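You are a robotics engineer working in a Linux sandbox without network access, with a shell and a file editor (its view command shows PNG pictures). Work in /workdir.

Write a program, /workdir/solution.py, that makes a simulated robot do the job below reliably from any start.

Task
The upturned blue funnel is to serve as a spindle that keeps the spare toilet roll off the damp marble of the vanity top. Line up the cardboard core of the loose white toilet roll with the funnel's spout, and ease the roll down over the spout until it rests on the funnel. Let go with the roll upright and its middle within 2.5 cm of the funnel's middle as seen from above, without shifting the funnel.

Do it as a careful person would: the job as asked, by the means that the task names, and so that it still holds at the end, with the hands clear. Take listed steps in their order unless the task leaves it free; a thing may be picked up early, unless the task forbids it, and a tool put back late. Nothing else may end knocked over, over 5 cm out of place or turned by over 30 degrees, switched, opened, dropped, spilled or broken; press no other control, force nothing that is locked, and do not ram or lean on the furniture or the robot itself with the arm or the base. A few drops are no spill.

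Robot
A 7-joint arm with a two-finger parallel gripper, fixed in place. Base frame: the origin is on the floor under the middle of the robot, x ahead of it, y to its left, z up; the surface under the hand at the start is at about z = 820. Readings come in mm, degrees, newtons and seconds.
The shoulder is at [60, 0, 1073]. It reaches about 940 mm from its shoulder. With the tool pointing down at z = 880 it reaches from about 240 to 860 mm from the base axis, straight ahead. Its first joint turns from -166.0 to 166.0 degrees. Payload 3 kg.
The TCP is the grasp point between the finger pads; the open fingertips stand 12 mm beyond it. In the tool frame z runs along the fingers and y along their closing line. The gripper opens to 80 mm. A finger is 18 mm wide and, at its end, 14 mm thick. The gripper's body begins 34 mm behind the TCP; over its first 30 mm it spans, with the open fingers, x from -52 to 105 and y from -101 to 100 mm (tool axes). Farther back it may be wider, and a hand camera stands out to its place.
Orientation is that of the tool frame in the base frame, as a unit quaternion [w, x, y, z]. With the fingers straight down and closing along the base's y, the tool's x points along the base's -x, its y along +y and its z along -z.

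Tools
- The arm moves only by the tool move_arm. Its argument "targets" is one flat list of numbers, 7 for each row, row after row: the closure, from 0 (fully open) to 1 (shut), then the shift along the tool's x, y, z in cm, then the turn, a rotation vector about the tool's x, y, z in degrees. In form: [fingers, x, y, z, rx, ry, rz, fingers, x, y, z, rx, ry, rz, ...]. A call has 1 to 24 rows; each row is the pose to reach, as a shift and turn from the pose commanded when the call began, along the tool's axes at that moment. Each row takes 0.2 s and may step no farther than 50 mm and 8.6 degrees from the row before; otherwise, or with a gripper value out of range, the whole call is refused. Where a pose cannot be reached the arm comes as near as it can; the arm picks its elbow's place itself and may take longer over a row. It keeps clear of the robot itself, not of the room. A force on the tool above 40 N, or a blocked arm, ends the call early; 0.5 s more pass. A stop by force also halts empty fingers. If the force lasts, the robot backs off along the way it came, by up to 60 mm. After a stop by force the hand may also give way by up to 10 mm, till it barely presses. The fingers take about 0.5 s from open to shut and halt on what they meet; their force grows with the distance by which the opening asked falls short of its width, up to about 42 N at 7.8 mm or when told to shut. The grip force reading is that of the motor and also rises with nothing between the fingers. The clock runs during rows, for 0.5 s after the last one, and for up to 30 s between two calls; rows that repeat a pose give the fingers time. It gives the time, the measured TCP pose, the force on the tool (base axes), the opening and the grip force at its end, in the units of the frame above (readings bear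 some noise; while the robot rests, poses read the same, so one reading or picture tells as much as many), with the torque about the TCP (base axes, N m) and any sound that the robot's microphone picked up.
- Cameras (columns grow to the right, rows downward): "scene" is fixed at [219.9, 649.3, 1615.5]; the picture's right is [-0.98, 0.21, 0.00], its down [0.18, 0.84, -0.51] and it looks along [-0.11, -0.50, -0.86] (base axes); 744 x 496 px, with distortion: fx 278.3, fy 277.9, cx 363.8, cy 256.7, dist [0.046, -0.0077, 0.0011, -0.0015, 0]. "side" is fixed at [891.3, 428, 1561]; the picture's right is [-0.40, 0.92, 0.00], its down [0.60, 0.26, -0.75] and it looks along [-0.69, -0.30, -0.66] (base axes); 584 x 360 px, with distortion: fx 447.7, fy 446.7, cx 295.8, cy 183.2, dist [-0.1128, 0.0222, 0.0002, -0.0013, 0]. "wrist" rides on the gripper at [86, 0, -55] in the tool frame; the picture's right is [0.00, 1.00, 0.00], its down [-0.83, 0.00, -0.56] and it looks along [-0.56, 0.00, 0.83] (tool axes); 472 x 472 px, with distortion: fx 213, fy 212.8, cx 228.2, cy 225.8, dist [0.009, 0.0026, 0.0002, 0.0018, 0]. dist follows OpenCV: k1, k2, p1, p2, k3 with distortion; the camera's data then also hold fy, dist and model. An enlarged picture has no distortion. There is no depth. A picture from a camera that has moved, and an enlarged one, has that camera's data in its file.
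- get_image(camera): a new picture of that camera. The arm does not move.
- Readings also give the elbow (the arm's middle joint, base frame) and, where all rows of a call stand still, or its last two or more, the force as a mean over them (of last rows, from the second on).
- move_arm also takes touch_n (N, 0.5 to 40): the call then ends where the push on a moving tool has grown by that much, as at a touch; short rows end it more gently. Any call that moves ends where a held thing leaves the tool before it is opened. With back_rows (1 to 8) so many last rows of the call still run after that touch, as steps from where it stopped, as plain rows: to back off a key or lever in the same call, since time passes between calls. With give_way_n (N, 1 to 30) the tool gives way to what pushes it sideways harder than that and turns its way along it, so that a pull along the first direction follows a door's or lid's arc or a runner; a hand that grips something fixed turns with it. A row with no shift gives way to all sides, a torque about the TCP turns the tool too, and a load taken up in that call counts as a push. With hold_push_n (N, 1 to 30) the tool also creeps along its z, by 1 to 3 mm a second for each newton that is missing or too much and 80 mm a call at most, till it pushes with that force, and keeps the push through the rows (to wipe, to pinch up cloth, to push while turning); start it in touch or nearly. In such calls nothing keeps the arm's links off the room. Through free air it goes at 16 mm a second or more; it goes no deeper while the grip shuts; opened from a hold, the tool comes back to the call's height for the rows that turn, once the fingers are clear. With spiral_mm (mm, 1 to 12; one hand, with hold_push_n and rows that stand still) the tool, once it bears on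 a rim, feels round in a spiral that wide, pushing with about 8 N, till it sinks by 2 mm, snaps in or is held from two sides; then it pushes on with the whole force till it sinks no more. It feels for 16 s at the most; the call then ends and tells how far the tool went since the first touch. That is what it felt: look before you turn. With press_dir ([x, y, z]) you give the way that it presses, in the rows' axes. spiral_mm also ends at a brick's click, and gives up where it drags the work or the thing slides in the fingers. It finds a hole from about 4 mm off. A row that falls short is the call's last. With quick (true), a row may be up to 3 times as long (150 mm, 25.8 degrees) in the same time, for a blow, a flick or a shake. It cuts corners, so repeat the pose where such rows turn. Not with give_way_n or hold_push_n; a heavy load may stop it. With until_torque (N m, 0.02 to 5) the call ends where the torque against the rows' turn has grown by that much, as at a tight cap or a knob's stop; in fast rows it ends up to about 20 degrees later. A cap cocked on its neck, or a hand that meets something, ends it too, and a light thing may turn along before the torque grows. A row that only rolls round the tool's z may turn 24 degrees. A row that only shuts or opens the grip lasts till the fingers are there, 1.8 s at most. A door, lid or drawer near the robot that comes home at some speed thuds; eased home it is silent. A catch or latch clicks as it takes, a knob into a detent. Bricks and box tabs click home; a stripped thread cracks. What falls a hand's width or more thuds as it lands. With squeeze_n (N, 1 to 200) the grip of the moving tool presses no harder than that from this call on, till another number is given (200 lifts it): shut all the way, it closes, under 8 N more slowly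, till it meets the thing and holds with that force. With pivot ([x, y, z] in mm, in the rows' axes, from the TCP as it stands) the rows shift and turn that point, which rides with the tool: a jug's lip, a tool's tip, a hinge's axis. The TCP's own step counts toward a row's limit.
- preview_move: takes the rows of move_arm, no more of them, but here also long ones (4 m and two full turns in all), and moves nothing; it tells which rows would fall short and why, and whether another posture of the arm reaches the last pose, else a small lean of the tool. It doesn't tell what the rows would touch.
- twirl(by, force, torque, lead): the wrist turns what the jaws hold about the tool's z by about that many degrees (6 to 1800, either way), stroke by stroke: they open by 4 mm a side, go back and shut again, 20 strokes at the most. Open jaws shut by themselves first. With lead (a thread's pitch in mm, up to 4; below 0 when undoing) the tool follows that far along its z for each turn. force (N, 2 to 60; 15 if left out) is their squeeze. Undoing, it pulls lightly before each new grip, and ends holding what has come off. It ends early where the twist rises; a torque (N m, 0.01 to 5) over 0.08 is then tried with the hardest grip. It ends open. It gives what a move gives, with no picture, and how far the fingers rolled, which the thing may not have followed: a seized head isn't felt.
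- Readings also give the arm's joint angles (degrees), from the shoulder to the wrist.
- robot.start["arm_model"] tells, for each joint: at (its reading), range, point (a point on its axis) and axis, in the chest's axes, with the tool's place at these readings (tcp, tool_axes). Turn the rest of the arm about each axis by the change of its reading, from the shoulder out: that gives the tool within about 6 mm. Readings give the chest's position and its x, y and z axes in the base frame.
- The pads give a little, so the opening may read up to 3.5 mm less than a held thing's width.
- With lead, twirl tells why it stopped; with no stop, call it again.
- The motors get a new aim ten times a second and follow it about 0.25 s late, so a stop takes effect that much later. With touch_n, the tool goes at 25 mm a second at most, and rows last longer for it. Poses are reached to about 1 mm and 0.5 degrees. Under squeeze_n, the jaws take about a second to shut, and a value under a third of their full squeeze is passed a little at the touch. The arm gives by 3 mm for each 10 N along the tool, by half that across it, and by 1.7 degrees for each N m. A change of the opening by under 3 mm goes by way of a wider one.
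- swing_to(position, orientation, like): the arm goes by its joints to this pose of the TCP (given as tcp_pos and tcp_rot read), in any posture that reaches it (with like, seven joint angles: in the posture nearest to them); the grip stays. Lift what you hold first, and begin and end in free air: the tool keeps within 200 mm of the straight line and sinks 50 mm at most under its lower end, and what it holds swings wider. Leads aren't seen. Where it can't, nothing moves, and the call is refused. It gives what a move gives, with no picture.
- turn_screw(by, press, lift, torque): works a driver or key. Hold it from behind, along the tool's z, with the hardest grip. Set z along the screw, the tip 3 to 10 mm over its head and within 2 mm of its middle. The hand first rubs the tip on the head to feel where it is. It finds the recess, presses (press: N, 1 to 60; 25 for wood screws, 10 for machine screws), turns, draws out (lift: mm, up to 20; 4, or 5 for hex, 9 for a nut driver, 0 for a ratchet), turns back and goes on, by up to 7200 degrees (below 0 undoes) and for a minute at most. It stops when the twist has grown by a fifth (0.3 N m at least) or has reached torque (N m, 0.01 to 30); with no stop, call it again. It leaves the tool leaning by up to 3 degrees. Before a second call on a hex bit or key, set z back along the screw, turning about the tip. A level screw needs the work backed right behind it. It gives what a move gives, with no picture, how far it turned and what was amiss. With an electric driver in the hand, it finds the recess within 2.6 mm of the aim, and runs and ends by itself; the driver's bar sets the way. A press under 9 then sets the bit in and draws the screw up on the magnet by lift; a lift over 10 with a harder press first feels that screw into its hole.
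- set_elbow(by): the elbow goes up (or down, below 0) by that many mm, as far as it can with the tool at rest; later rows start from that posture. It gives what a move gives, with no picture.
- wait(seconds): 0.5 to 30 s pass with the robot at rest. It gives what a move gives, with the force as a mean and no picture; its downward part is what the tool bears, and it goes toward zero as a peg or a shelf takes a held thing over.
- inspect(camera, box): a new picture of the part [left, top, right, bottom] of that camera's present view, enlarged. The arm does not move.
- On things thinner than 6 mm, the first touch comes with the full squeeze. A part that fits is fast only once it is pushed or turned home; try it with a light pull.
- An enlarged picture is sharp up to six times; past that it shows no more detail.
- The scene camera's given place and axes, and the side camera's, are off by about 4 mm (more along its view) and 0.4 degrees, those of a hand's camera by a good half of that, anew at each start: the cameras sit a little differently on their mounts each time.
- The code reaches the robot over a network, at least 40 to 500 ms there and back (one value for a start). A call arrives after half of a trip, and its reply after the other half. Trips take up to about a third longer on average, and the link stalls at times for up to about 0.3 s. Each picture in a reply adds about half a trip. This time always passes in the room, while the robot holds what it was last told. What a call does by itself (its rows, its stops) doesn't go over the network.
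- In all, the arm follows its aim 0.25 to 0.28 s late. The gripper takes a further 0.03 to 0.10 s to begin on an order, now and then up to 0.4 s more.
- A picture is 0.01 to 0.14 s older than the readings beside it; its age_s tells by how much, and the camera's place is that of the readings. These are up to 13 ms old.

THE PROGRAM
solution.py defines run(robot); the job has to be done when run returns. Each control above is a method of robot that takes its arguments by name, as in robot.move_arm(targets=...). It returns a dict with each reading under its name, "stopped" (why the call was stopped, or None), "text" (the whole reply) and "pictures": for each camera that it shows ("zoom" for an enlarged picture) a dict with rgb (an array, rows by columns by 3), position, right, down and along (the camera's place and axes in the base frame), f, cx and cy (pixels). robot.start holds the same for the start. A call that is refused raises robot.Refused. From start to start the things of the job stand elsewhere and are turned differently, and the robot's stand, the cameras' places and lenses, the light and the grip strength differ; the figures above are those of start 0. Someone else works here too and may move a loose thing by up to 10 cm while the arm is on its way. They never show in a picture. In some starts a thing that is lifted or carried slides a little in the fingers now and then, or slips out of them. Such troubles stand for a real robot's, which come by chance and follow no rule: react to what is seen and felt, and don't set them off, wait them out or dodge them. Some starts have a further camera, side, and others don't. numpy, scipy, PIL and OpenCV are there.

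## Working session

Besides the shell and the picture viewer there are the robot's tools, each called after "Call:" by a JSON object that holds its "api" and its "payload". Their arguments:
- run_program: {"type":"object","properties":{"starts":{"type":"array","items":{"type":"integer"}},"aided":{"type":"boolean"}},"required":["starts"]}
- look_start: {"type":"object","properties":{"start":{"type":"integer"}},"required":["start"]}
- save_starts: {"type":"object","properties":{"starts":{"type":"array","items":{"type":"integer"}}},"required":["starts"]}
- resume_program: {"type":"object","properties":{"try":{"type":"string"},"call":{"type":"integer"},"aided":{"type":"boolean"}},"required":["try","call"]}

Start 0 reads:
time: 0.0
tcp_pos: [486.8, 70.5, 1151.6]
tcp_rot: [0.0, 0.0, 1.0, 0.0]
force: [0.2, -0.5, -0.2]
ft_torque: [0.0, 0.01, 0.02]
width: 79.9
gripper_force: 0.0
joint angles: [8.0, -22.8, 1.2, 130.4, 0.5, 72.4, 9.0]
elbow: [17.5, -4.6, 1394.4]
chest position: [0.2, 0.2, 1072.9]
chest axes: [[1.0, 0.0, 0.0], [0.0, 1.0, 0.0], [0.0, 0.0, 1.0]]
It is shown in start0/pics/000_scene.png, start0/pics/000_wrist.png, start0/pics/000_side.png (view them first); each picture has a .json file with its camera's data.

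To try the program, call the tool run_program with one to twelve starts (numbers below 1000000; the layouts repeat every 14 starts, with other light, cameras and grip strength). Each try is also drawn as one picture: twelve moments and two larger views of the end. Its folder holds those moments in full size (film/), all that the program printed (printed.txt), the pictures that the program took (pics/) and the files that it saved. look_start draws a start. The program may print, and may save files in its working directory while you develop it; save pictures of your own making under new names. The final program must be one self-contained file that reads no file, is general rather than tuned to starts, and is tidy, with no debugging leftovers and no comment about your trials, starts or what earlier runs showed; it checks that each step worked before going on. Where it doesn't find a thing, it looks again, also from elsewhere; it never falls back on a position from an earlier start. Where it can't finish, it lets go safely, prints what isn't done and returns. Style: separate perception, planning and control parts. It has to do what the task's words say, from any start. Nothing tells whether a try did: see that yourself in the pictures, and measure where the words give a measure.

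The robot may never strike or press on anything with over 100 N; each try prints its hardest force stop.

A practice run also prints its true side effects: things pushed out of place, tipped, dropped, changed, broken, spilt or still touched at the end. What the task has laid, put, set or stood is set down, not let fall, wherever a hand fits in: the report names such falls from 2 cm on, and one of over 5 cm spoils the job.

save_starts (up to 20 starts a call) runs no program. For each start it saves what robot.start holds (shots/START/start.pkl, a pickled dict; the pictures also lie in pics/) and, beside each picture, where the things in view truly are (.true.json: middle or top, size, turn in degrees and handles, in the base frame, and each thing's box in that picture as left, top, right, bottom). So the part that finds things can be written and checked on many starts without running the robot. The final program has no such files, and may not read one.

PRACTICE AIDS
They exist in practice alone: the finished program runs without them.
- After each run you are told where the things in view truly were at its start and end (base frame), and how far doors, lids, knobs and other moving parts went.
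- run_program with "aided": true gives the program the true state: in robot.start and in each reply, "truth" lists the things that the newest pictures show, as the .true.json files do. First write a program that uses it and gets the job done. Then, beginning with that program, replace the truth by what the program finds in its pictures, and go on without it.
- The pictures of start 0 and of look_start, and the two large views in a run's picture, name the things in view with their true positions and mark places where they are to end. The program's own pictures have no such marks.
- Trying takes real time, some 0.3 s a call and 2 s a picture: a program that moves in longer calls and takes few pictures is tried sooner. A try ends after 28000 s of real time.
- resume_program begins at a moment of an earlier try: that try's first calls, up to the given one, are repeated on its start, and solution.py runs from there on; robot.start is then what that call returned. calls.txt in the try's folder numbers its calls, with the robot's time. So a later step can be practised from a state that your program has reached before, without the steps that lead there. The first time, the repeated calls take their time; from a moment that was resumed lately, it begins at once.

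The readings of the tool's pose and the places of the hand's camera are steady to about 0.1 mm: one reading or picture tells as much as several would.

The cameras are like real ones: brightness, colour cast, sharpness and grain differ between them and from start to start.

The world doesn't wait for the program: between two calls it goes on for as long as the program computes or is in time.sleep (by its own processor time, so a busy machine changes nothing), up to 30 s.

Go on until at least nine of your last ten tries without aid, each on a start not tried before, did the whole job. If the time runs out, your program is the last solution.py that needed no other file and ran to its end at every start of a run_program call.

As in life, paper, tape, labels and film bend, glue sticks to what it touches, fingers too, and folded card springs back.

```bash
cd /workdir; ls -la . start0 start0/pics; cat start0/pics/*.json; nproc; python3 -V
```

```text
.:
total 16
drwxr-xr-x  4 agent agent 4096 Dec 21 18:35 .
drwxr-xr-x 22 root  root  4096 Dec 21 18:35 ..
drwxr-xr-x  2 agent agent 4096 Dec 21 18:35 pics
drwxr-xr-x  3 agent agent 4096 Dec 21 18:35 start0

start0:
total 12
drwxr-xr-x 3 agent agent 4096 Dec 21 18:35 .
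drwxr-xr-x 4 agent agent 4096 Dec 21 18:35 ..
drwxr-xr-x 2 agent agent 4096 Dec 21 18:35 pics

start0/pics:
total 948
drwxr-xr-x 2 agent agent   4096 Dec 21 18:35 .
drwxr-xr-x 3 agent agent   4096 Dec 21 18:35 ..
-rw-r--r-- 1 agent agent    274 Jan  1  1970 000_scene.json
-rw-r--r-- 1 agent agent 435893 Jan  1  1970 000_scene.png
-rw-r--r-- 1 agent agent    272 Jan  1  1970 000_side.json
-rw-r--r-- 1 agent agent 270483 Jan  1  1970 000_side.png
-rw-r--r-- 1 agent agent    268 Jan  1  1970 000_wrist.json
-rw-r--r-- 1 agent agent 237345 Jan  1  1970 000_wrist.png
{"position": [219.9, 649.3, 1615.5], "right": [-0.9785, 0.2063, 0.0], "down": [0.1768, 0.8388, -0.5149], "along": [-0.1062, -0.5038, -0.8573], "f": 278.3, "cx": 363.8, "cy": 256.7, "fy": 277.9, "dist": [0.046, -0.0077, 0.0011, -0.0015, 0], "model": "radial", "age_s": 0.096}{"position": [891.3, 428.0, 1561.0], "right": [-0.399, 0.9169, 0.0], "down": [0.6038, 0.2628, -0.7525], "along": [-0.69, -0.3003, -0.6586], "f": 447.7, "cx": 295.8, "cy": 183.2, "fy": 446.7, "dist": [-0.1128, 0.0222, 0.0002, -0.0013, 0], "model": "radial", "age_s": 0.078}{"position": [400.5, 69.6, 1205.6], "right": [-0.0024, 1.0, 0.0005], "down": [0.8255, 0.0017, 0.5644], "along": [0.5644, 0.0018, -0.8255], "f": 213.0, "cx": 228.2, "cy": 225.8, "fy": 212.8, "dist": [0.009, 0.0026, 0.0002, 0.0018, 0], "model": "radial", "age_s": 0.028}2
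Python 3.13.15
```

View /workdir/start0/pics/000_scene.png

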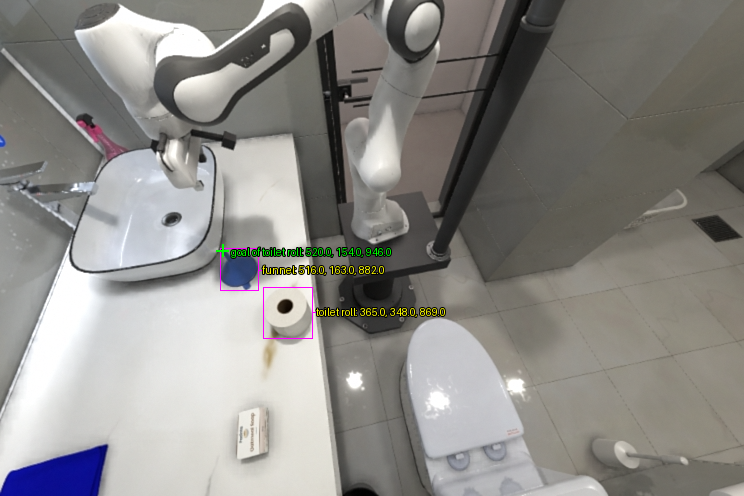

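View /workdir/start0/pics/000_wrist.png

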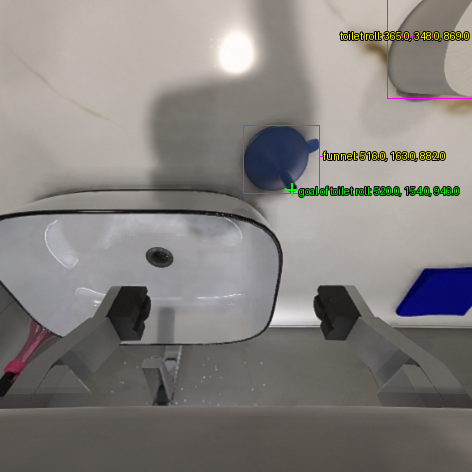

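View /workdir/start0/pics/000_side.png

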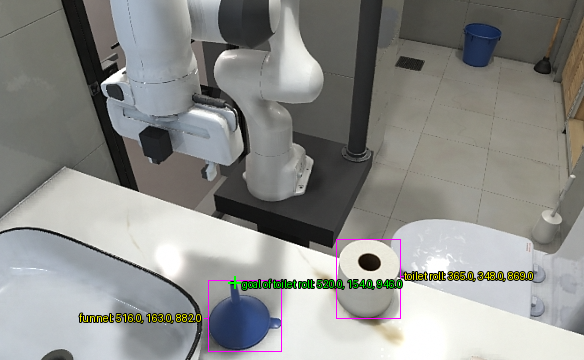

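Call:
{"api": "save_starts", "payload": {"starts": [0,1,2,3,4,5,6,7,8,9,10,11,12,13,14,15,16,17,18,19]}}

```text
shots/0: start.pkl, pics/000_scene.true.json, pics/000_wrist.true.json, pics/000_side.true.json
shots/1: start.pkl, pics/000_scene.true.json, pics/000_wrist.true.json, pics/000_side.true.json
shots/2: start.pkl, pics/000_scene.true.json, pics/000_wrist.true.json, pics/000_side.true.json
shots/3: start.pkl, pics/000_scene.true.json, pics/000_wrist.true.json, pics/000_side.true.json
shots/4: start.pkl, pics/000_scene.true.json, pics/000_wrist.true.json, pics/000_side.true.json
shots/5: start.pkl, pics/000_scene.true.json, pics/000_wrist.true.json, pics/000_side.true.json
shots/6: start.pkl, pics/000_scene.true.json, pics/000_wrist.true.json, pics/000_side.true.json
shots/7: start.pkl, pics/000_scene.true.json, pics/000_wrist.true.json, pics/000_side.true.json
shots/8: start.pkl, pics/000_scene.true.json, pics/000_wrist.true.json, pics/000_side.true.json
shots/9: start.pkl, pics/000_scene.true.json, pics/000_wrist.true.json, pics/000_side.true.json
shots/10: start.pkl, pics/000_scene.true.json, pics/000_wrist.true.json, pics/000_side.true.json
shots/11: start.pkl, pics/000_scene.true.json, pics/000_wrist.true.json, pics/000_side.true.json
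shots/12: start.pkl, pics/000_scene.true.json, pics/000_wrist.true.json, pics/000_side.true.json
shots/13: start.pkl, pics/000_scene.true.json, pics/000_wrist.true.json, pics/000_side.true.json
shots/14: start.pkl, pics/000_scene.true.json, pics/000_wrist.true.json, pics/000_side.true.json
shots/15: start.pkl, pics/000_scene.true.json, pics/000_wrist.true.json, pics/000_side.true.json
shots/16: start.pkl, pics/000_scene.true.json, pics/000_wrist.true.json, pics/000_side.true.json
shots/17: start.pkl, pics/000_scene.true.json, pics/000_wrist.true.json, pics/000_side.true.json
shots/18: start.pkl, pics/000_scene.true.json, pics/000_wrist.true.json, pics/000_side.true.json
shots/19: start.pkl, pics/000_scene.true.json, pics/000_wrist.true.json, pics/000_side.true.json
```

```bash
cd /workdir; ls shots/0 shots/0/pics; cat shots/0/pics/*.true.json; echo; python3 -c "
import pickle
d=pickle.load(open('shots/0/start.pkl','rb'))
for k,v in d.items():
    if k=='pictures':
        for c,p in v.items(): print(c,{a:(b if a!='rgb' else b.shape) for a,b in p.items()})
    else: print(k,repr(v))
"
python3 - <<'E'
import json,pickle
for s in range(20):
    d=pickle.load(open(f'/workdir/shots/{s}/start.pkl','rb'))
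    t=json.load(open(f'/workdir/shots/{s}/pics/000_scene.true.json'))
    print(s,d['tcp_pos'],d['tcp_rot'],list(d['pictures']),d.get('chest position'))
    print('   ',t)
E
```

```text
shots/0:
pics
start.pkl

shots/0/pics:
000_scene.json
000_scene.png
000_scene.true.json
000_side.json
000_side.png
000_side.true.json
000_wrist.json
000_wrist.png
000_wrist.true.json
{"time_s": 0.0, "things": [{"name": "toilet roll", "centre": [365.0, 348.0, 869.0], "size": [112.0, 112.0, 98.0], "yaw": -118.0, "tilt": 0, "foot_top_z": [820.0, 918.0], "box": [263, 287, 312, 338]}, {"name": "funnel", "centre": [516.0, 163.0, 882.0], "size": [135.0, 115.0, 125.0], "yaw": 111.0, "tilt": 0, "foot_top_z": [820.0, 945.0], "box": [220, 248, 258, 290]}]}{"time_s": 0.0, "things": [{"name": "toilet roll", "centre": [365.0, 348.0, 869.0], "size": [112.0, 112.0, 98.0], "yaw": -118.0, "tilt": 0, "foot_top_z": [820.0, 918.0], "box": [336, 239, 400, 318]}, {"name": "funnel", "centre": [516.0, 163.0, 882.0], "size": [135.0, 115.0, 125.0], "yaw": 111.0, "tilt": 0, "foot_top_z": [820.0, 945.0], "box": [208, 280, 281, 351]}]}{"time_s": 0.0, "things": [{"name": "toilet roll", "centre": [365.0, 348.0, 869.0], "size": [112.0, 112.0, 98.0], "yaw": -118.0, "tilt": 0, "foot_top_z": [820.0, 918.0], "box": [387, -28, 484, 98]}, {"name": "funnel", "centre": [516.0, 163.0, 882.0], "size": [135.0, 115.0, 125.0], "yaw": 111.0, "tilt": 0, "foot_top_z": [820.0, 945.0], "box": [243, 125, 319, 193]}]}
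stopped None
text 'time: 0.0\ntcp_pos: [486.8, 70.5, 1151.6]\ntcp_rot: [0.0, 0.0, 1.0, 0.0]\nforce: [0.2, -0.5, -0.2]\nft_torque: [0.0, 0.01, 0.02]\nwidth: 79.9\ngripper_force: 0.0\njoint angles: [8.0, -22.8, 1.2, 130.4, 0.5, 72.4, 9.0]\nelbow: [17.5, -4.6, 1394.4]\nchest position: [0.2, 0.2, 1072.9]\nchest axes: [[1.0, 0.0, 0.0], [0.0, 1.0, 0.0], [0.0, 0.0, 1.0]]'
time 0.0
tcp_pos [486.8, 70.5, 1151.6]
tcp_rot [0.0, 0.0, 1.0, 0.0]
force [0.2, -0.5, -0.2]
ft_torque [0.0, 0.01, 0.02]
width 79.9
gripper_force 0.0
joint angles [8.0, -22.8, 1.2, 130.4, 0.5, 72.4, 9.0]
elbow [17.5, -4.6, 1394.4]
chest position [0.2, 0.2, 1072.9]
chest axes [[1.0, 0.0, 0.0], [0.0, 1.0, 0.0], [0.0, 0.0, 1.0]]
scene {'position': array([ 219.9,  649.3, 1615.5]), 'right': array([-0.9785,  0.2063,  0.    ]), 'down': array([ 0.1768,  0.8388, -0.5149]), 'along': array([-0.1062, -0.5038, -0.8573]), 'f': 278.3, 'cx': 363.8, 'cy': 256.7, 'fy': 277.9, 'dist': array([ 0.046 , -0.0077,  0.0011, -0.0015,  0.    ]), 'model': 'radial', 'age_s': 0.096, 'rgb': (496, 744, 3)}
wrist {'position': array([ 400.5,   69.6, 1205.6]), 'right': array([-2.4e-03,  1.0e+00,  5.0e-04]), 'down': array([0.8255, 0.0017, 0.5644]), 'along': array([ 0.5644,  0.0018, -0.8255]), 'f': 213.0, 'cx': 228.2, 'cy': 225.8, 'fy': 212.8, 'dist': array([0.009 , 0.0026, 0.0002, 0.0018, 0.    ]), 'model': 'radial', 'age_s': 0.028, 'rgb': (472, 472, 3)}
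side {'position': array([ 891.3,  428. , 1561. ]), 'right': array([-0.399 ,  0.9169,  0.    ]), 'down': array([ 0.6038,  0.2628, -0.7525]), 'along': array([-0.69  , -0.3003, -0.6586]), 'f': 447.7, 'cx': 295.8, 'cy': 183.2, 'fy': 446.7, 'dist': array([-0.1128,  0.0222,  0.0002, -0.0013,  0.    ]), 'model': 'radial', 'age_s': 0.078, 'rgb': (360, 584, 3)}
arm_model {'at': [8.03, -22.81, 1.17, 130.45, 0.48, 72.36, 8.97], 'range': [[-164.0, 164.0], [-99.0, 99.0], [-164.0, 164.0], [6.0, 174.0], [-164.0, 164.0], [-33.0, 179.0], [-209.0, 119.0]], 'point': [[60.0, 0.0, 0.0], [60.0, 0.0, 0.0], [-61.3, -17.1, 291.3], [13.8, -4.8, 323.3], [399.8, 56.8, 285.5], [399.8, 56.8, 285.5], [486.7, 70.5, 178.5]], 'axis': [[0.0, 0.0, 1.0], [-0.1397, 0.9902, 0.0], [-0.3838, -0.0542, 0.9218], [-0.1584, 0.9873, -0.0079], [0.9413, 0.1486, -0.3031], [-0.1559, 0.9878, 0.0], [0.0, 0.0, -1.0]], 'slides': [False, False, False, False, False, False, False], 'tcp': [486.7, 70.5, 78.5], 'tool_axes': [[-1.0, 0.0, 0.0], [0.0, 1.0, 0.0], [0.0, 0.0, -1.0]]}
0 [486.8, 70.5, 1151.6] [0.0, 0.0, 1.0, 0.0] ['scene', 'wrist', 'side'] [0.2, 0.2, 1072.9]
    {'time_s': 0.0, 'things': [{'name': 'toilet roll', 'centre': [365.0, 348.0, 869.0], 'size': [112.0, 112.0, 98.0], 'yaw': -118.0, 'tilt': 0, 'foot_top_z': [820.0, 918.0], 'box': [263, 287, 312, 338]}, {'name': 'funnel', 'centre': [516.0, 163.0, 882.0], 'size': [135.0, 115.0, 125.0], 'yaw': 111.0, 'tilt': 0, 'foot_top_z': [820.0, 945.0], 'box': [220, 248, 258, 290]}]}
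1 [495.9, -86.9, 1218.0] [0.0, 0.0, 1.0, 0.0] ['scene', 'wrist', 'side'] [-0.1, -0.1, 1073.2]
    {'time_s': 0.0, 'things': [{'name': 'toilet roll', 'centre': [521.0, 511.0, 869.0], 'size': [112.0, 112.0, 98.0], 'yaw': 162.0, 'tilt': 0, 'foot_top_z': [820.0, 918.0], 'box': [215, 363, 294, 452]}, {'name': 'funnel', 'centre': [484.0, 111.0, 882.0], 'size': [135.0, 115.0, 125.0], 'yaw': -53.0, 'tilt': 0, 'foot_top_z': [820.0, 945.0], 'box': [404, 291, 454, 350]}]}
2 [355.0, 295.8, 1229.9] [0.0, 0.0, 1.0, 0.0] ['scene', 'wrist', 'side'] [-0.0, -0.0, 1073.0]
    {'time_s': 0.0, 'things': [{'name': 'toilet roll', 'centre': [476.0, 580.0, 869.0], 'size': [112.0, 112.0, 98.0], 'yaw': 5.0, 'tilt': 0, 'foot_top_z': [820.0, 918.0], 'box': [290, 388, 356, 469]}, {'name': 'funnel', 'centre': [552.0, 82.0, 882.0], 'size': [135.0, 115.0, 125.0], 'yaw': -161.0, 'tilt': 0, 'foot_top_z': [820.0, 945.0], 'box': [284, 189, 332, 237]}]}
3 [401.3, 112.9, 1177.9] [0.0, 0.0, 1.0, 0.0] ['scene', 'wrist', 'side'] [0.0, 0.0, 1073.0]
    {'time_s': 0.0, 'things': [{'name': 'toilet roll', 'centre': [467.0, 569.0, 869.0], 'size': [112.0, 112.0, 98.0], 'yaw': -2.0, 'tilt': 0, 'foot_top_z': [820.0, 918.0], 'box': [151, 397, 228, 472]}, {'name': 'funnel', 'centre': [478.0, 406.0, 882.0], 'size': [135.0, 115.0, 125.0], 'yaw': 168.0, 'tilt': 0, 'foot_top_z': [820.0, 945.0], 'box': [213, 343, 262, 392]}]}
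4 [251.0, 384.3, 1227.3] [0.0, 0.0, 1.0, 0.0] ['scene', 'wrist', 'side'] [0.0, 0.2, 1073.1]
    {'time_s': 0.0, 'things': [{'name': 'toilet roll', 'centre': [538.0, 437.0, 869.0], 'size': [112.0, 112.0, 98.0], 'yaw': -175.0, 'tilt': 0, 'foot_top_z': [820.0, 918.0], 'box': [273, 333, 344, 419]}, {'name': 'funnel', 'centre': [620.0, 179.0, 882.0], 'size': [135.0, 115.0, 125.0], 'yaw': -179.0, 'tilt': 0, 'foot_top_z': [820.0, 945.0], 'box': [287, 232, 344, 291]}]}
5 [393.0, 220.0, 1202.7] [0.0, 0.0, 1.0, 0.0] ['scene', 'wrist', 'side'] [-0.2, -0.0, 1072.9]
    {'time_s': 0.0, 'things': [{'name': 'toilet roll', 'centre': [544.0, 599.0, 869.0], 'size': [112.0, 112.0, 98.0], 'yaw': -88.0, 'tilt': 0, 'foot_top_z': [820.0, 918.0], 'box': [141, 363, 227, 432]}, {'name': 'funnel', 'centre': [615.0, 344.0, 882.0], 'size': [135.0, 115.0, 125.0], 'yaw': -153.0, 'tilt': 0, 'foot_top_z': [820.0, 945.0], 'box': [179, 248, 243, 296]}]}
6 [491.3, -51.7, 1177.0] [0.0, 0.0, 1.0, 0.0] ['scene', 'wrist', 'side'] [0.1, 0.1, 1073.1]
    {'time_s': 0.0, 'things': [{'name': 'toilet roll', 'centre': [385.0, 487.0, 869.0], 'size': [112.0, 112.0, 98.0], 'yaw': 110.0, 'tilt': 0, 'foot_top_z': [820.0, 918.0], 'box': [305, 377, 356, 440]}, {'name': 'funnel', 'centre': [495.0, 217.0, 882.0], 'size': [135.0, 115.0, 125.0], 'yaw': 89.0, 'tilt': 0, 'foot_top_z': [820.0, 945.0], 'box': [237, 317, 280, 364]}]}
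7 [319.1, 424.5, 1207.8] [0.0, 0.0, 1.0, 0.0] ['scene', 'wrist', 'side'] [-0.1, -0.1, 1072.9]
    {'time_s': 0.0, 'things': [{'name': 'toilet roll', 'centre': [592.0, 307.0, 869.0], 'size': [112.0, 112.0, 98.0], 'yaw': 38.0, 'tilt': 0, 'foot_top_z': [820.0, 918.0], 'box': [465, 218, 520, 271]}, {'name': 'funnel', 'centre': [521.0, 120.0, 882.0], 'size': [135.0, 115.0, 125.0], 'yaw': 146.0, 'tilt': 0, 'foot_top_z': [820.0, 945.0], 'box': [540, 241, 596, 296]}, {'name': 'soap box', 'centre': [520.0, 564.0, 837.0], 'size': [92.0, 62.0, 34.0], 'yaw': -90.0, 'tilt': 0, 'foot_top_z': [820.0, 854.0], 'box': [381, 259, 416, 284]}]}
8 [209.3, 458.4, 1205.1] [0.0, 0.0, 1.0, 0.0] ['scene', 'wrist', 'side'] [0.1, 0.1, 1073.0]
    {'time_s': 0.0, 'things': [{'name': 'toilet roll', 'centre': [579.0, 511.0, 869.0], 'size': [112.0, 112.0, 98.0], 'yaw': 84.0, 'tilt': 0, 'foot_top_z': [820.0, 918.0], 'box': [160, 396, 264, 496]}, {'name': 'funnel', 'centre': [600.0, 128.0, 882.0], 'size': [135.0, 115.0, 125.0], 'yaw': 98.0, 'tilt': 0, 'foot_top_z': [820.0, 945.0], 'box': [182, 220, 237, 288]}]}
9 [279.1, 424.8, 1241.3] [0.0, 0.0, 1.0, 0.0] ['scene', 'wrist', 'side'] [0.0, 0.1, 1073.3]
    {'time_s': 0.0, 'things': [{'name': 'toilet roll', 'centre': [504.0, 339.0, 869.0], 'size': [112.0, 112.0, 98.0], 'yaw': 143.0, 'tilt': 0, 'foot_top_z': [820.0, 918.0], 'box': [316, 353, 374, 434]}, {'name': 'funnel', 'centre': [470.0, -22.0, 882.0], 'size': [135.0, 115.0, 125.0], 'yaw': -136.0, 'tilt': 0, 'foot_top_z': [820.0, 945.0], 'box': [366, 258, 406, 306]}]}
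10 [383.5, 127.2, 1253.5] [0.0, 0.0, 1.0, 0.0] ['scene', 'wrist', 'side'] [-0.0, 0.1, 1073.1]
    {'time_s': 0.0, 'things': [{'name': 'toilet roll', 'centre': [443.0, 413.0, 869.0], 'size': [112.0, 112.0, 98.0], 'yaw': -128.0, 'tilt': 0, 'foot_top_z': [820.0, 918.0], 'box': [225, 372, 300, 453]}, {'name': 'funnel', 'centre': [506.0, 154.0, 882.0], 'size': [135.0, 115.0, 125.0], 'yaw': 121.0, 'tilt': 0, 'foot_top_z': [820.0, 945.0], 'box': [279, 274, 321, 330]}]}
11 [329.9, 254.0, 1246.9] [0.0, 0.0, 1.0, 0.0] ['scene', 'wrist', 'side'] [-0.1, 0.1, 1073.1]
    {'time_s': 0.0, 'things': [{'name': 'toilet roll', 'centre': [514.0, 570.0, 869.0], 'size': [112.0, 112.0, 98.0], 'yaw': 168.0, 'tilt': 0, 'foot_top_z': [820.0, 918.0], 'box': [320, 366, 377, 441]}, {'name': 'funnel', 'centre': [605.0, 100.0, 882.0], 'size': [135.0, 115.0, 125.0], 'yaw': 103.0, 'tilt': 0, 'foot_top_z': [820.0, 945.0], 'box': [414, 238, 449, 283]}]}
12 [436.6, 330.3, 1163.5] [0.0, 0.0, 1.0, 0.0] ['scene', 'wrist', 'side'] [0.0, -0.2, 1073.0]
    {'time_s': 0.0, 'things': [{'name': 'toilet roll', 'centre': [430.0, 482.0, 869.0], 'size': [112.0, 112.0, 98.0], 'yaw': 177.0, 'tilt': 0, 'foot_top_z': [820.0, 918.0], 'box': [241, 335, 306, 404]}, {'name': 'funnel', 'centre': [507.0, 671.0, 882.0], 'size': [135.0, 115.0, 125.0], 'yaw': -22.0, 'tilt': 0, 'foot_top_z': [820.0, 945.0], 'box': [167, 446, 246, 519]}, {'name': 'middle vanity drawer', 'centre': [467.0, 360.0, 733.0], 'handles': [[357.0, 360.0, 694.0]], 'moves': 'slides', 'axis': [-1.0, 0.0, 0.0], 'now': 0.0, 'shut_open': [0.0, 300.0], 'box': [304, 267, 341, 448]}]}
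13 [396.4, 335.6, 1218.7] [0.0, 0.0, 1.0, 0.0] ['scene', 'wrist', 'side'] [-0.1, -0.0, 1073.0]
    {'time_s': 0.0, 'things': [{'name': 'toilet roll', 'centre': [414.0, 650.0, 869.0], 'size': [112.0, 112.0, 98.0], 'yaw': -150.0, 'tilt': 0, 'foot_top_z': [820.0, 918.0], 'box': [303, 345, 357, 414]}, {'name': 'funnel', 'centre': [464.0, 394.0, 882.0], 'size': [135.0, 115.0, 125.0], 'yaw': -156.0, 'tilt': 0, 'foot_top_z': [820.0, 945.0], 'box': [404, 312, 452, 367]}]}
14 [406.1, 74.8, 1239.2] [0.0, 0.0, 1.0, 0.0] ['scene', 'wrist', 'side'] [0.0, 0.0, 1073.0]
    {'time_s': 0.0, 'things': [{'name': 'toilet roll', 'centre': [365.0, 348.0, 869.0], 'size': [112.0, 112.0, 98.0], 'yaw': -118.0, 'tilt': 0, 'foot_top_z': [820.0, 918.0], 'box': [225, 363, 298, 436]}, {'name': 'funnel', 'centre': [516.0, 163.0, 882.0], 'size': [135.0, 115.0, 125.0], 'yaw': 111.0, 'tilt': 0, 'foot_top_z': [820.0, 945.0], 'box': [155, 303, 214, 361]}]}
15 [378.6, 62.6, 1220.2] [0.0, 0.0, 1.0, 0.0] ['scene', 'wrist', 'side'] [0.0, -0.0, 1073.0]
    {'time_s': 0.0, 'things': [{'name': 'toilet roll', 'centre': [521.0, 511.0, 869.0], 'size': [112.0, 112.0, 98.0], 'yaw': 162.0, 'tilt': 0, 'foot_top_z': [820.0, 918.0], 'box': [203, 412, 272, 480]}, {'name': 'funnel', 'centre': [484.0, 111.0, 882.0], 'size': [135.0, 115.0, 125.0], 'yaw': -53.0, 'tilt': 0, 'foot_top_z': [820.0, 945.0], 'box': [249, 274, 286, 309]}]}
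16 [532.2, -61.3, 1189.1] [0.0, 0.0, 1.0, 0.0] ['scene', 'wrist', 'side'] [0.1, 0.0, 1073.1]
    {'time_s': 0.0, 'things': [{'name': 'toilet roll', 'centre': [476.0, 580.0, 869.0], 'size': [112.0, 112.0, 98.0], 'yaw': 5.0, 'tilt': 0, 'foot_top_z': [820.0, 918.0], 'box': [347, 401, 400, 466]}, {'name': 'funnel', 'centre': [552.0, 82.0, 882.0], 'size': [135.0, 115.0, 125.0], 'yaw': -161.0, 'tilt': 0, 'foot_top_z': [820.0, 945.0], 'box': [474, 289, 519, 330]}]}
17 [454.1, -1.8, 1257.6] [0.0, 0.0, 1.0, 0.0] ['scene', 'wrist', 'side'] [0.2, 0.0, 1072.9]
    {'time_s': 0.0, 'things': [{'name': 'toilet roll', 'centre': [467.0, 569.0, 869.0], 'size': [112.0, 112.0, 98.0], 'yaw': -2.0, 'tilt': 0, 'foot_top_z': [820.0, 918.0], 'box': [262, 350, 327, 425]}, {'name': 'funnel', 'centre': [478.0, 406.0, 882.0], 'size': [135.0, 115.0, 125.0], 'yaw': 168.0, 'tilt': 0, 'foot_top_z': [820.0, 945.0], 'box': [345, 336, 394, 401]}]}
18 [116.5, 368.0, 1235.8] [0.0, 0.0, 1.0, 0.0] ['scene', 'wrist', 'side'] [0.1, 0.0, 1073.0]
    {'time_s': 0.0, 'things': [{'name': 'toilet roll', 'centre': [538.0, 437.0, 869.0], 'size': [112.0, 112.0, 98.0], 'yaw': -175.0, 'tilt': 0, 'foot_top_z': [820.0, 918.0], 'box': [265, 374, 325, 435]}, {'name': 'funnel', 'centre': [620.0, 179.0, 882.0], 'size': [135.0, 115.0, 125.0], 'yaw': -179.0, 'tilt': 0, 'foot_top_z': [820.0, 945.0], 'box': [204, 302, 259, 347]}]}
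19 [400.5, 89.7, 1164.6] [0.0, 0.0, 1.0, 0.0] ['scene', 'wrist', 'side'] [0.0, -0.0, 1073.1]
    {'time_s': 0.0, 'things': [{'name': 'toilet roll', 'centre': [544.0, 599.0, 869.0], 'size': [112.0, 112.0, 98.0], 'yaw': -88.0, 'tilt': 0, 'foot_top_z': [820.0, 918.0], 'box': [291, 276, 339, 335]}, {'name': 'funnel', 'centre': [615.0, 344.0, 882.0], 'size': [135.0, 115.0, 125.0], 'yaw': -153.0, 'tilt': 0, 'foot_top_z': [820.0, 945.0], 'box': [386, 258, 427, 311]}]}
```

```bash
cd /workdir; mkdir -p dev; python3 - <<'E'
import pickle,cv2,numpy as np
for cam,(w,h) in (('scene',(496,330)),('wrist',(400,400)),('side',(490,300))):
    ims=[]
    for s in range(16):
        d=pickle.load(open(f'shots/{s}/start.pkl','rb'))
        im=cv2.resize(d['pictures'][cam]['rgb'][...,::-1],(w,h),interpolation=cv2.INTER_AREA).copy()
        cv2.putText(im,str(s),(5,20),0,0.7,(0,0,255),2)
        ims.append(im)
    cv2.imwrite(f'dev/all_{cam}.png',np.vstack([np.hstack(ims[i:i+4]) for i in range(0,16,4)]))
for s in range(20):
    d=pickle.load(open(f'shots/{s}/start.pkl','rb'))
    print(s,[(c,p['rgb'].shape[:2],p['f'],p['position'].tolist(),p['model']) for c,p in d['pictures'].items()])
E
```

```text
0 [('scene', (496, 744), 278.3, [219.9, 649.3, 1615.5], 'radial'), ('wrist', (472, 472), 213.0, [400.5, 69.6, 1205.6], 'radial'), ('side', (360, 584), 447.7, [891.3, 428.0, 1561.0], 'radial')]
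1 [('scene', (496, 744), 320.4, [220.8, 499.5, 1455.6], 'radial'), ('wrist', (472, 472), 213.0, [410.1, -87.7, 1271.9], 'radial'), ('side', (360, 584), 383.2, [918.1, 480.3, 1685.2], 'radial')]
2 [('scene', (496, 744), 259.1, [400.0, 499.5, 1455.4], 'radial'), ('wrist', (472, 472), 213.0, [269.2, 296.9, 1283.9], 'radial'), ('side', (360, 584), 373.9, [678.3, -147.1, 1743.3], 'radial')]
3 [('scene', (496, 744), 306.7, [50.3, 649.2, 1615.7], 'radial'), ('wrist', (472, 472), 213.0, [314.3, 113.0, 1231.8], 'radial'), ('side', (360, 584), 447.7, [-472.1, 458.9, 1695.3], 'radial')]
4 [('scene', (496, 744), 343.8, [400.2, 649.3, 1455.6], 'radial'), ('wrist', (472, 472), 213.0, [164.6, 384.7, 1281.2], 'radial'), ('side', (360, 584), 385.1, [770.8, -270.8, 1473.1], 'radial')]
5 [('scene', (496, 744), 357.2, [220.1, 499.6, 1615.3], 'radial'), ('wrist', (472, 472), 213.0, [307.7, 220.9, 1255.7], 'radial'), ('side', (360, 584), 447.7, [541.3, -226.1, 1426.0], 'radial')]
6 [('scene', (496, 744), 281.4, [399.7, 649.3, 1615.5], 'radial'), ('wrist', (472, 472), 213.0, [405.7, -50.6, 1230.7], 'radial'), ('side', (360, 584), 359.1, [76.2, 803.2, 1560.3], 'radial')]
7 [('scene', (496, 744), 283.9, [50.8, 650.0, 1455.5], 'radial'), ('wrist', (472, 472), 213.0, [234.5, 424.2, 1261.8], 'radial'), ('side', (360, 584), 377.7, [743.5, -224.9, 1624.9], 'radial')]
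8 [('scene', (496, 744), 342.9, [399.8, 649.3, 1455.5], 'radial'), ('wrist', (472, 472), 213.0, [124.6, 459.0, 1259.1], 'radial'), ('side', (360, 584), 372.8, [761.8, -311.7, 1487.2], 'radial')]
9 [('scene', (496, 744), 304.9, [400.2, 649.1, 1455.8], 'radial'), ('wrist', (472, 472), 213.0, [192.8, 423.7, 1294.9], 'radial'), ('side', (360, 584), 372.1, [675.9, 591.4, 1677.7], 'radial')]
10 [('scene', (496, 744), 268.0, [220.2, 499.2, 1455.7], 'radial'), ('wrist', (472, 472), 213.0, [297.5, 126.3, 1307.9], 'radial'), ('side', (360, 584), 447.7, [-27.9, 720.1, 1966.0], 'radial')]
11 [('scene', (496, 744), 247.2, [400.6, 649.4, 1455.6], 'radial'), ('wrist', (472, 472), 213.0, [245.5, 253.3, 1301.0], 'radial'), ('side', (360, 584), 378.2, [918.1, -135.7, 1629.3], 'radial')]
12 [('scene', (496, 744), 247.2, [220.0, 649.2, 1455.6], 'radial'), ('wrist', (472, 472), 213.0, [351.4, 331.4, 1217.5], 'radial'), ('side', (360, 584), 447.7, [53.8, 747.0, 1650.7], 'radial')]
13 [('scene', (496, 744), 353.4, [50.8, 649.8, 1615.6], 'radial'), ('wrist', (472, 472), 213.0, [309.4, 335.2, 1272.4], 'radial'), ('side', (360, 584), 447.7, [-163.6, 455.4, 1580.3], 'radial')]
14 [('scene', (496, 744), 383.5, [219.9, 499.4, 1615.4], 'radial'), ('wrist', (472, 472), 213.0, [320.4, 75.5, 1293.2], 'radial'), ('side', (360, 584), 398.8, [-137.1, 442.5, 1566.6], 'radial')]
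15 [('scene', (496, 744), 247.2, [219.9, 499.3, 1615.4], 'radial'), ('wrist', (472, 472), 213.0, [291.9, 61.9, 1273.8], 'radial'), ('side', (360, 584), 428.7, [-0.5, 610.5, 1685.9], 'radial')]
16 [('scene', (496, 744), 279.8, [400.7, 649.6, 1615.5], 'radial'), ('wrist', (472, 472), 213.0, [446.3, -62.8, 1243.1], 'radial'), ('side', (360, 584), 405.3, [-142.4, 698.9, 1488.2], 'radial')]
17 [('scene', (496, 744), 263.5, [220.9, 499.8, 1455.7], 'radial'), ('wrist', (472, 472), 213.0, [368.5, -0.6, 1311.9], 'radial'), ('side', (360, 584), 423.5, [-120.2, 707.0, 1532.6], 'radial')]
18 [('scene', (496, 744), 300.9, [399.7, 499.6, 1615.4], 'radial'), ('wrist', (472, 472), 213.0, [31.6, 367.1, 1289.7], 'radial'), ('side', (360, 584), 436.1, [871.1, 793.0, 1462.9], 'radial')]
19 [('scene', (496, 744), 292.4, [50.9, 500.0, 1455.7], 'radial'), ('wrist', (472, 472), 213.0, [314.8, 90.5, 1218.7], 'radial'), ('side', (360, 584), 447.7, [939.2, -292.1, 1874.0], 'radial')]
```

View /workdir/dev/all_scene.png

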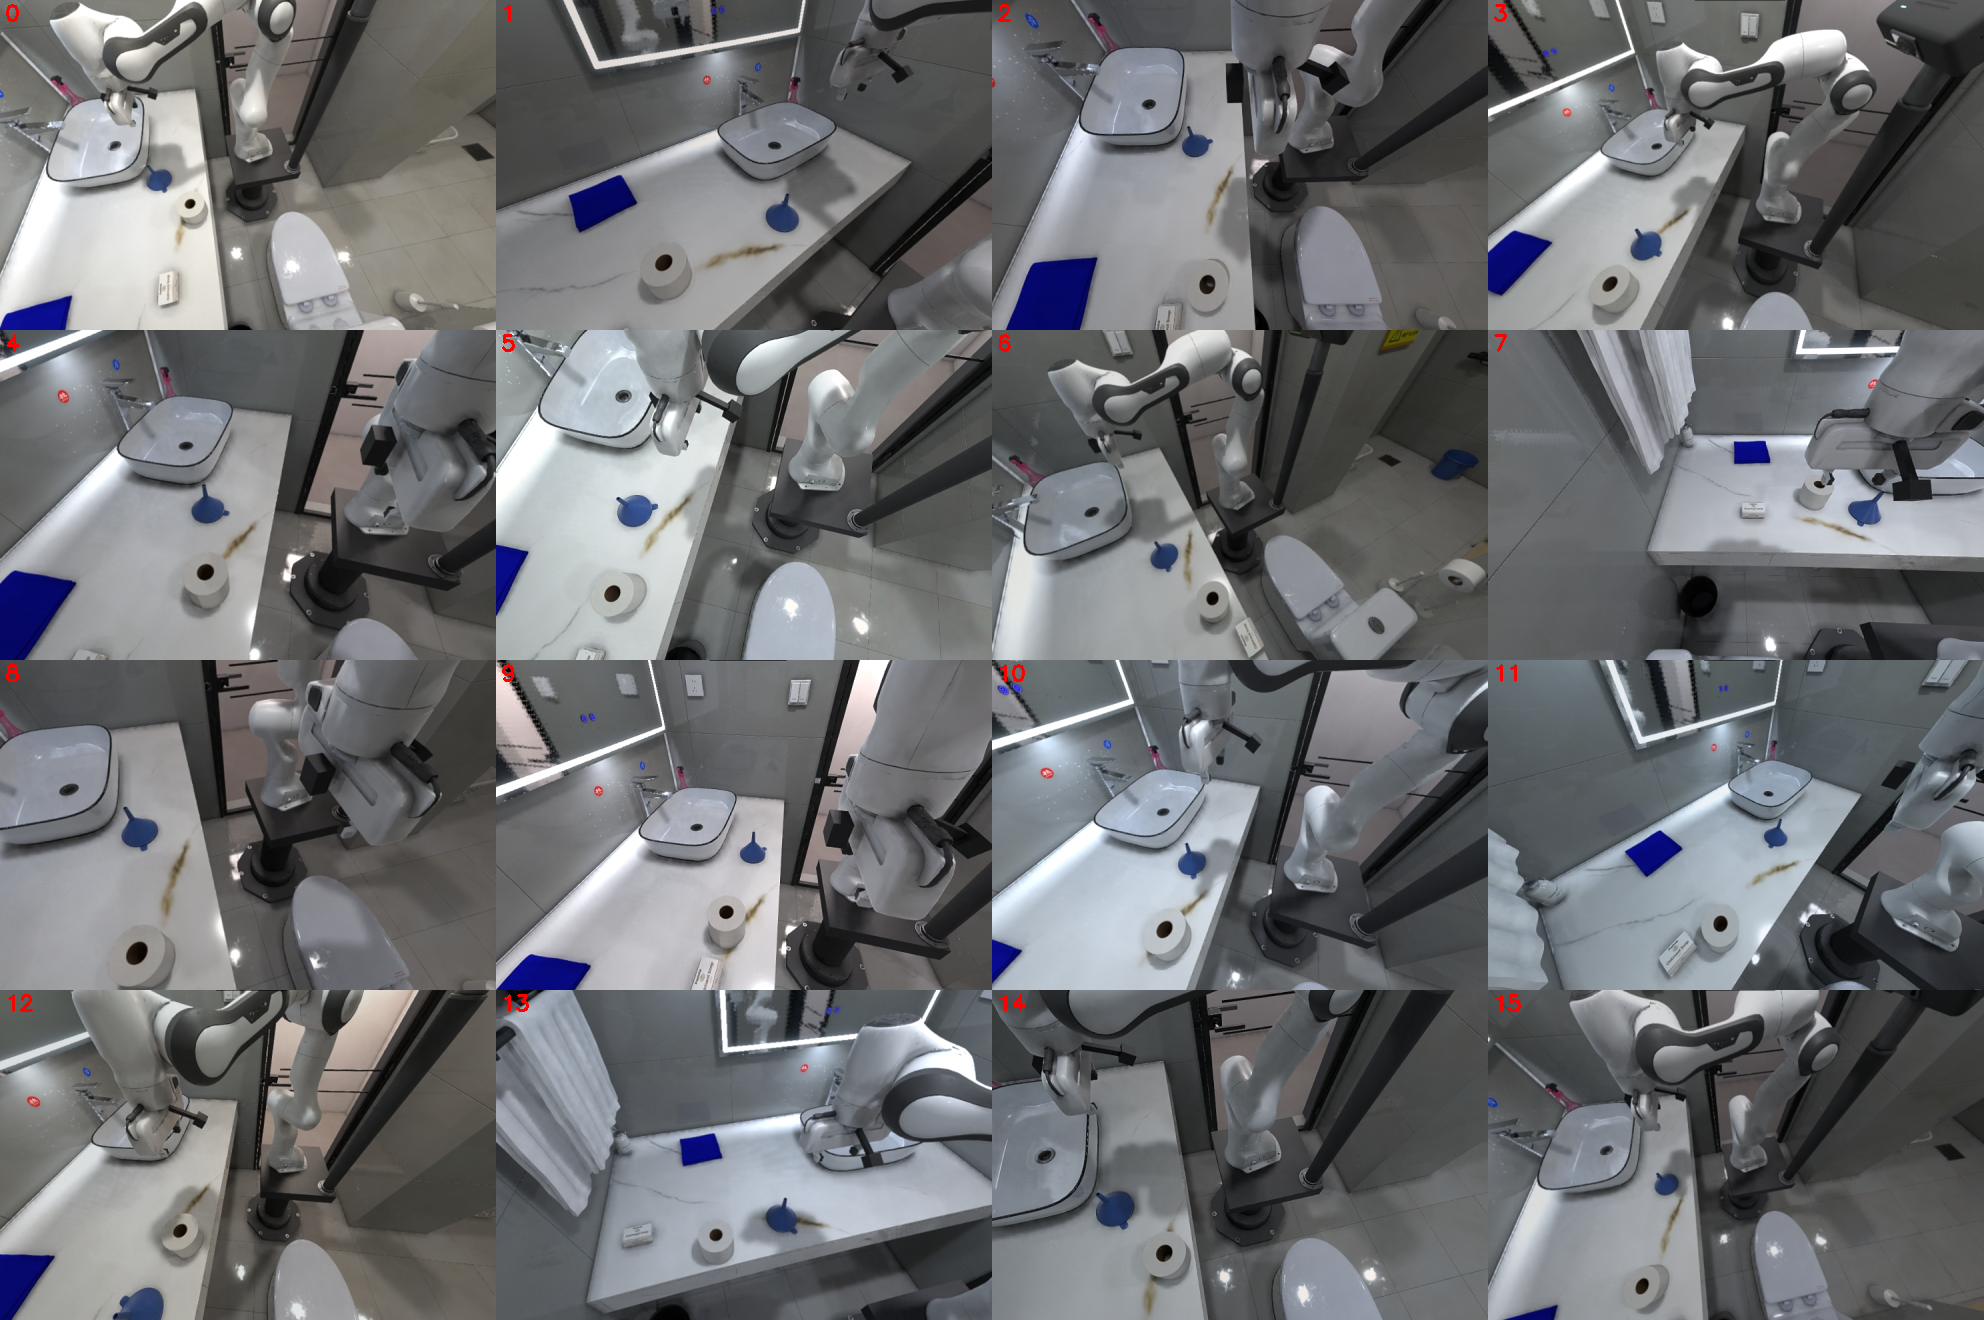

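View /workdir/dev/all_wrist.png

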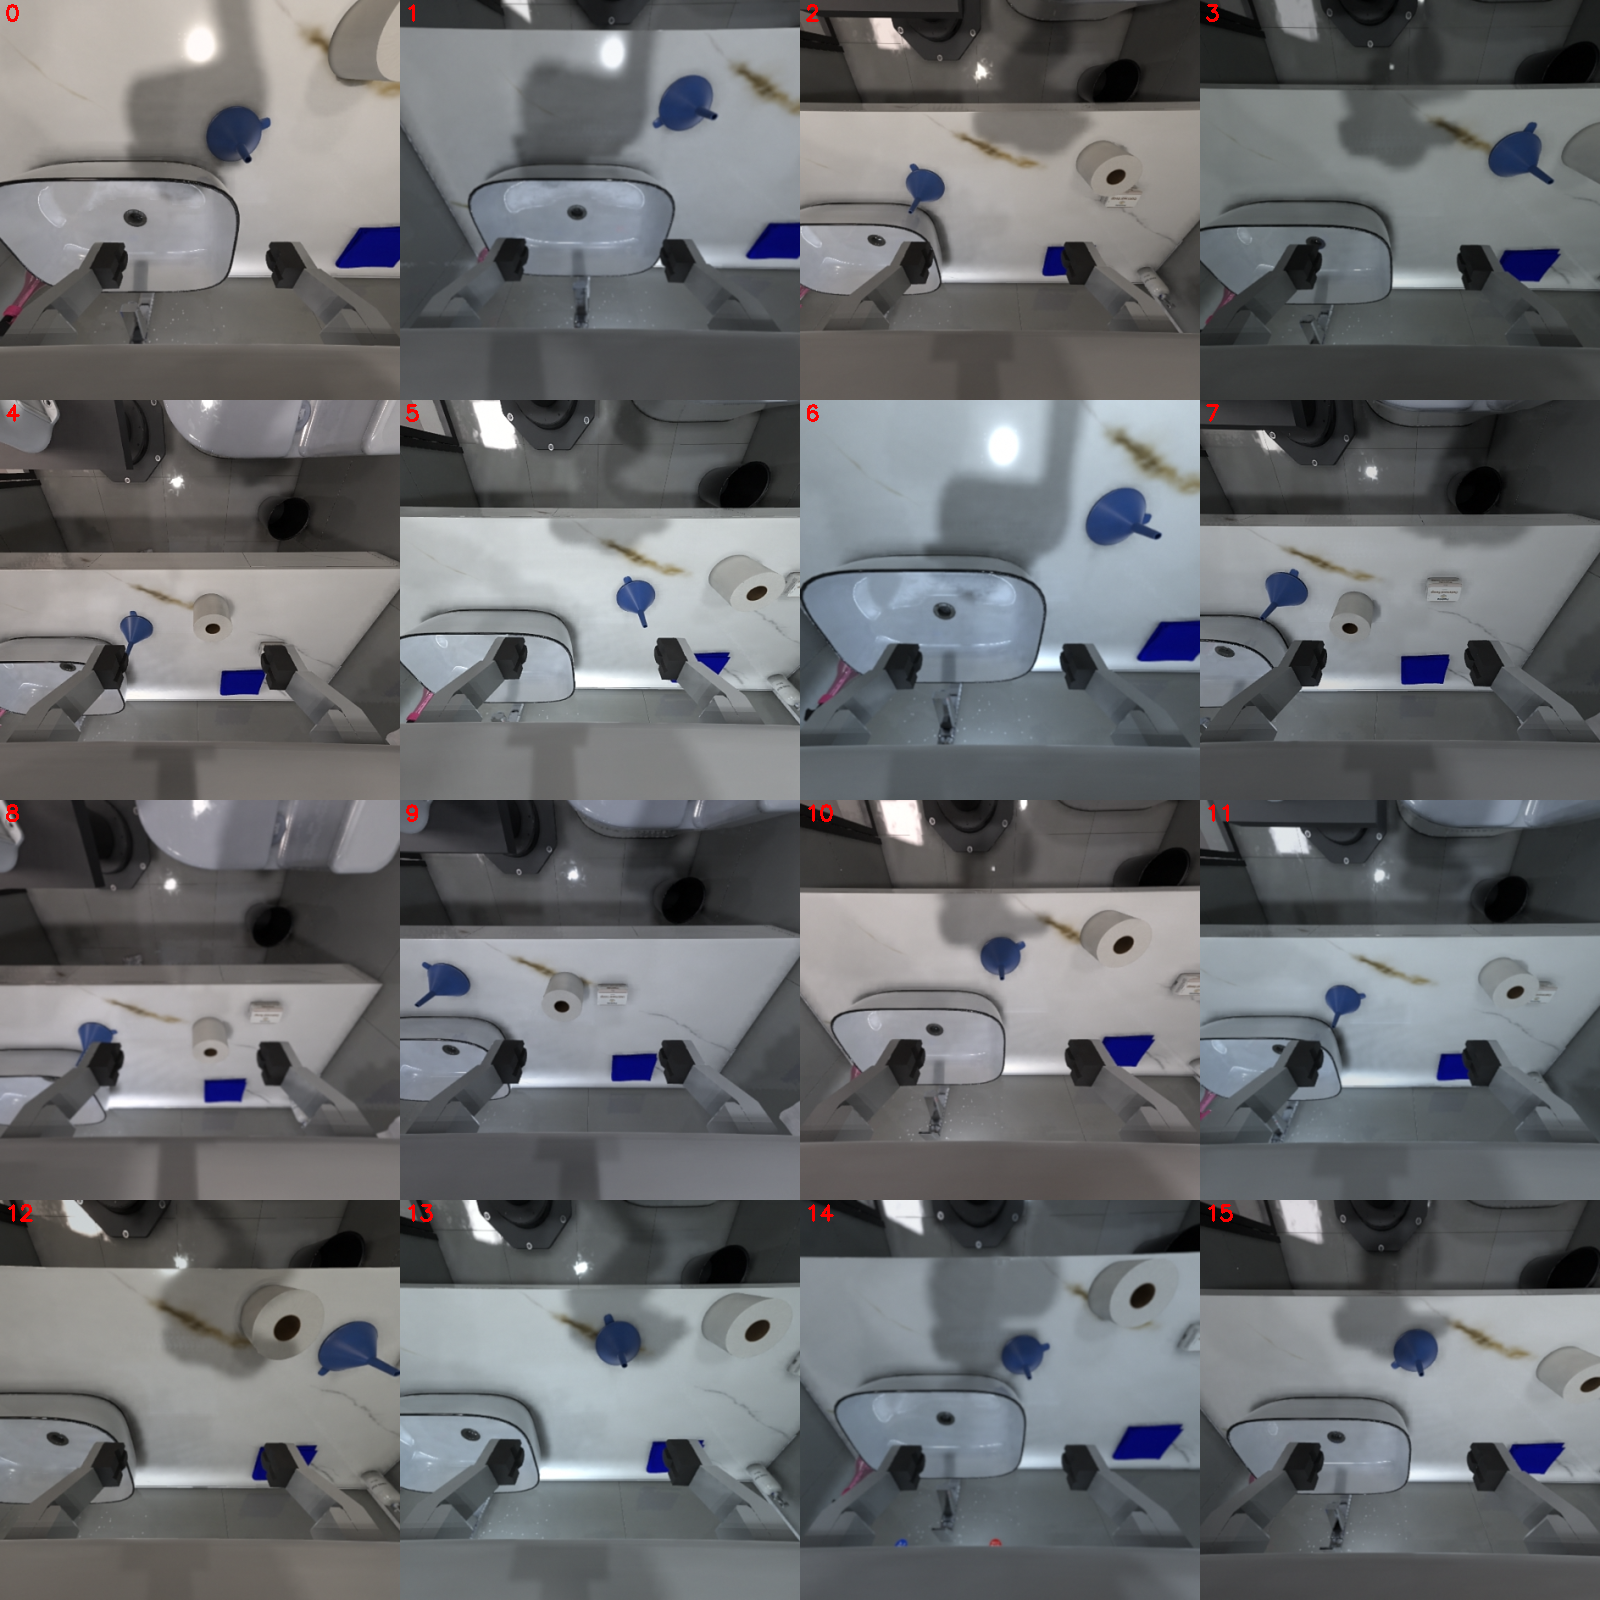

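```bash
cd /workdir; cat > dev/explore1.py <<'E'
import numpy as np, pickle
from scipy.spatial.transform import Rotation as Rot
def rot_of(r):
    w,x,y,z=r['tcp_rot']; return Rot.from_quat([x,y,z,w])
DOWN=Rot.from_quat([0,1,0,0])
class Arm:
    def __init__(s,robot):
        s.robot=robot; s.r=robot.start; s.c=0.
    def go(s,p,R,c=None,step=40,**kw):
        if c is not None: s.c=c
        p0=np.array(s.r['tcp_pos']); R0=rot_of(s.r)
        d=R0.inv().apply(np.array(p)-p0); v=(R0.inv()*R).as_rotvec(degrees=True)
        n=int(max(1,np.ceil(np.linalg.norm(d)/step),np.ceil(np.linalg.norm(v)/7.5)))
        rows=[]
        for i in range(1,n+1): rows+= [s.c,*(d*i/n/10),*(v*i/n)]
        s.r=s.robot.move_arm(targets=[float(x) for x in rows],**kw)
        print('go',np.round(p,1),'->',s.r['tcp_pos'],s.r['tcp_rot'],s.r['stopped'],s.r['force'],s.r['width'],list(s.r['pictures']))
        return s.r
def proj(c,P):
    d=np.array(P)-c['position']; z=d@c['along']
    return np.array([c['cx']+c['f']*(d@c['right'])/z,c['cy']+c['f']*(d@c['down'])/z])
def run(robot):
    print(robot.start['truth'])
    T=robot.start['truth']; T=T['things'] if isinstance(T,dict) else T
    t={x['name']:x for x in T}
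    a=Arm(robot); log=[]
    def look(P,half):
        r=robot.get_image(camera='wrist'); c=r['pictures']['wrist']
        u=proj(c,P); h=half*c['f']/np.linalg.norm(np.array(P)-c['position'])
        z=robot.inspect(camera='wrist',box=[int(max(0,u[0]-h)),int(max(0,u[1]-h)),int(min(471,u[0]+h)),int(min(471,u[1]+h))])
        print(z['text']); print({k:(v if k!='rgb' else v.shape) for k,v in z['pictures']['zoom'].items()})
        log.append((r,z))
    F=np.array(t['funnel']['centre']); Rr=np.array(t['toilet roll']['centre'])
    a.go([F[0]+40,F[1],1080],DOWN); print(a.r['text']); look(F,100)
    a.go([F[0]-80,F[1],1020],DOWN); look(F,100)
    a.go([F[0]-150,F[1],980],DOWN); look(F,100)
    a.go([F[0]-150,F[1],1050],DOWN)
    a.go([Rr[0]+86,Rr[1],1050],DOWN); look(Rr+[0,0,49],90)
    a.go([Rr[0],Rr[1],1000],DOWN); look(Rr+[0,0,49],90)
    for cam in ('scene','side'):
        c=robot.start['pictures'][cam]
        for P in (F,Rr):
            u=proj(c,P); h=110*c['f']/np.linalg.norm(np.array(P)-c['position'])
            H,W=c['rgb'].shape[:2]
            z=robot.inspect(camera=cam,box=[int(max(0,u[0]-h)),int(max(0,u[1]-h)),int(min(W,u[0]+h)),int(min(H,u[1]+h))])
            log.append((None,z))
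    pickle.dump(log,open('log.pkl','wb'))
E
cp dev/explore1.py solution.py
```

```text
(no output)
```

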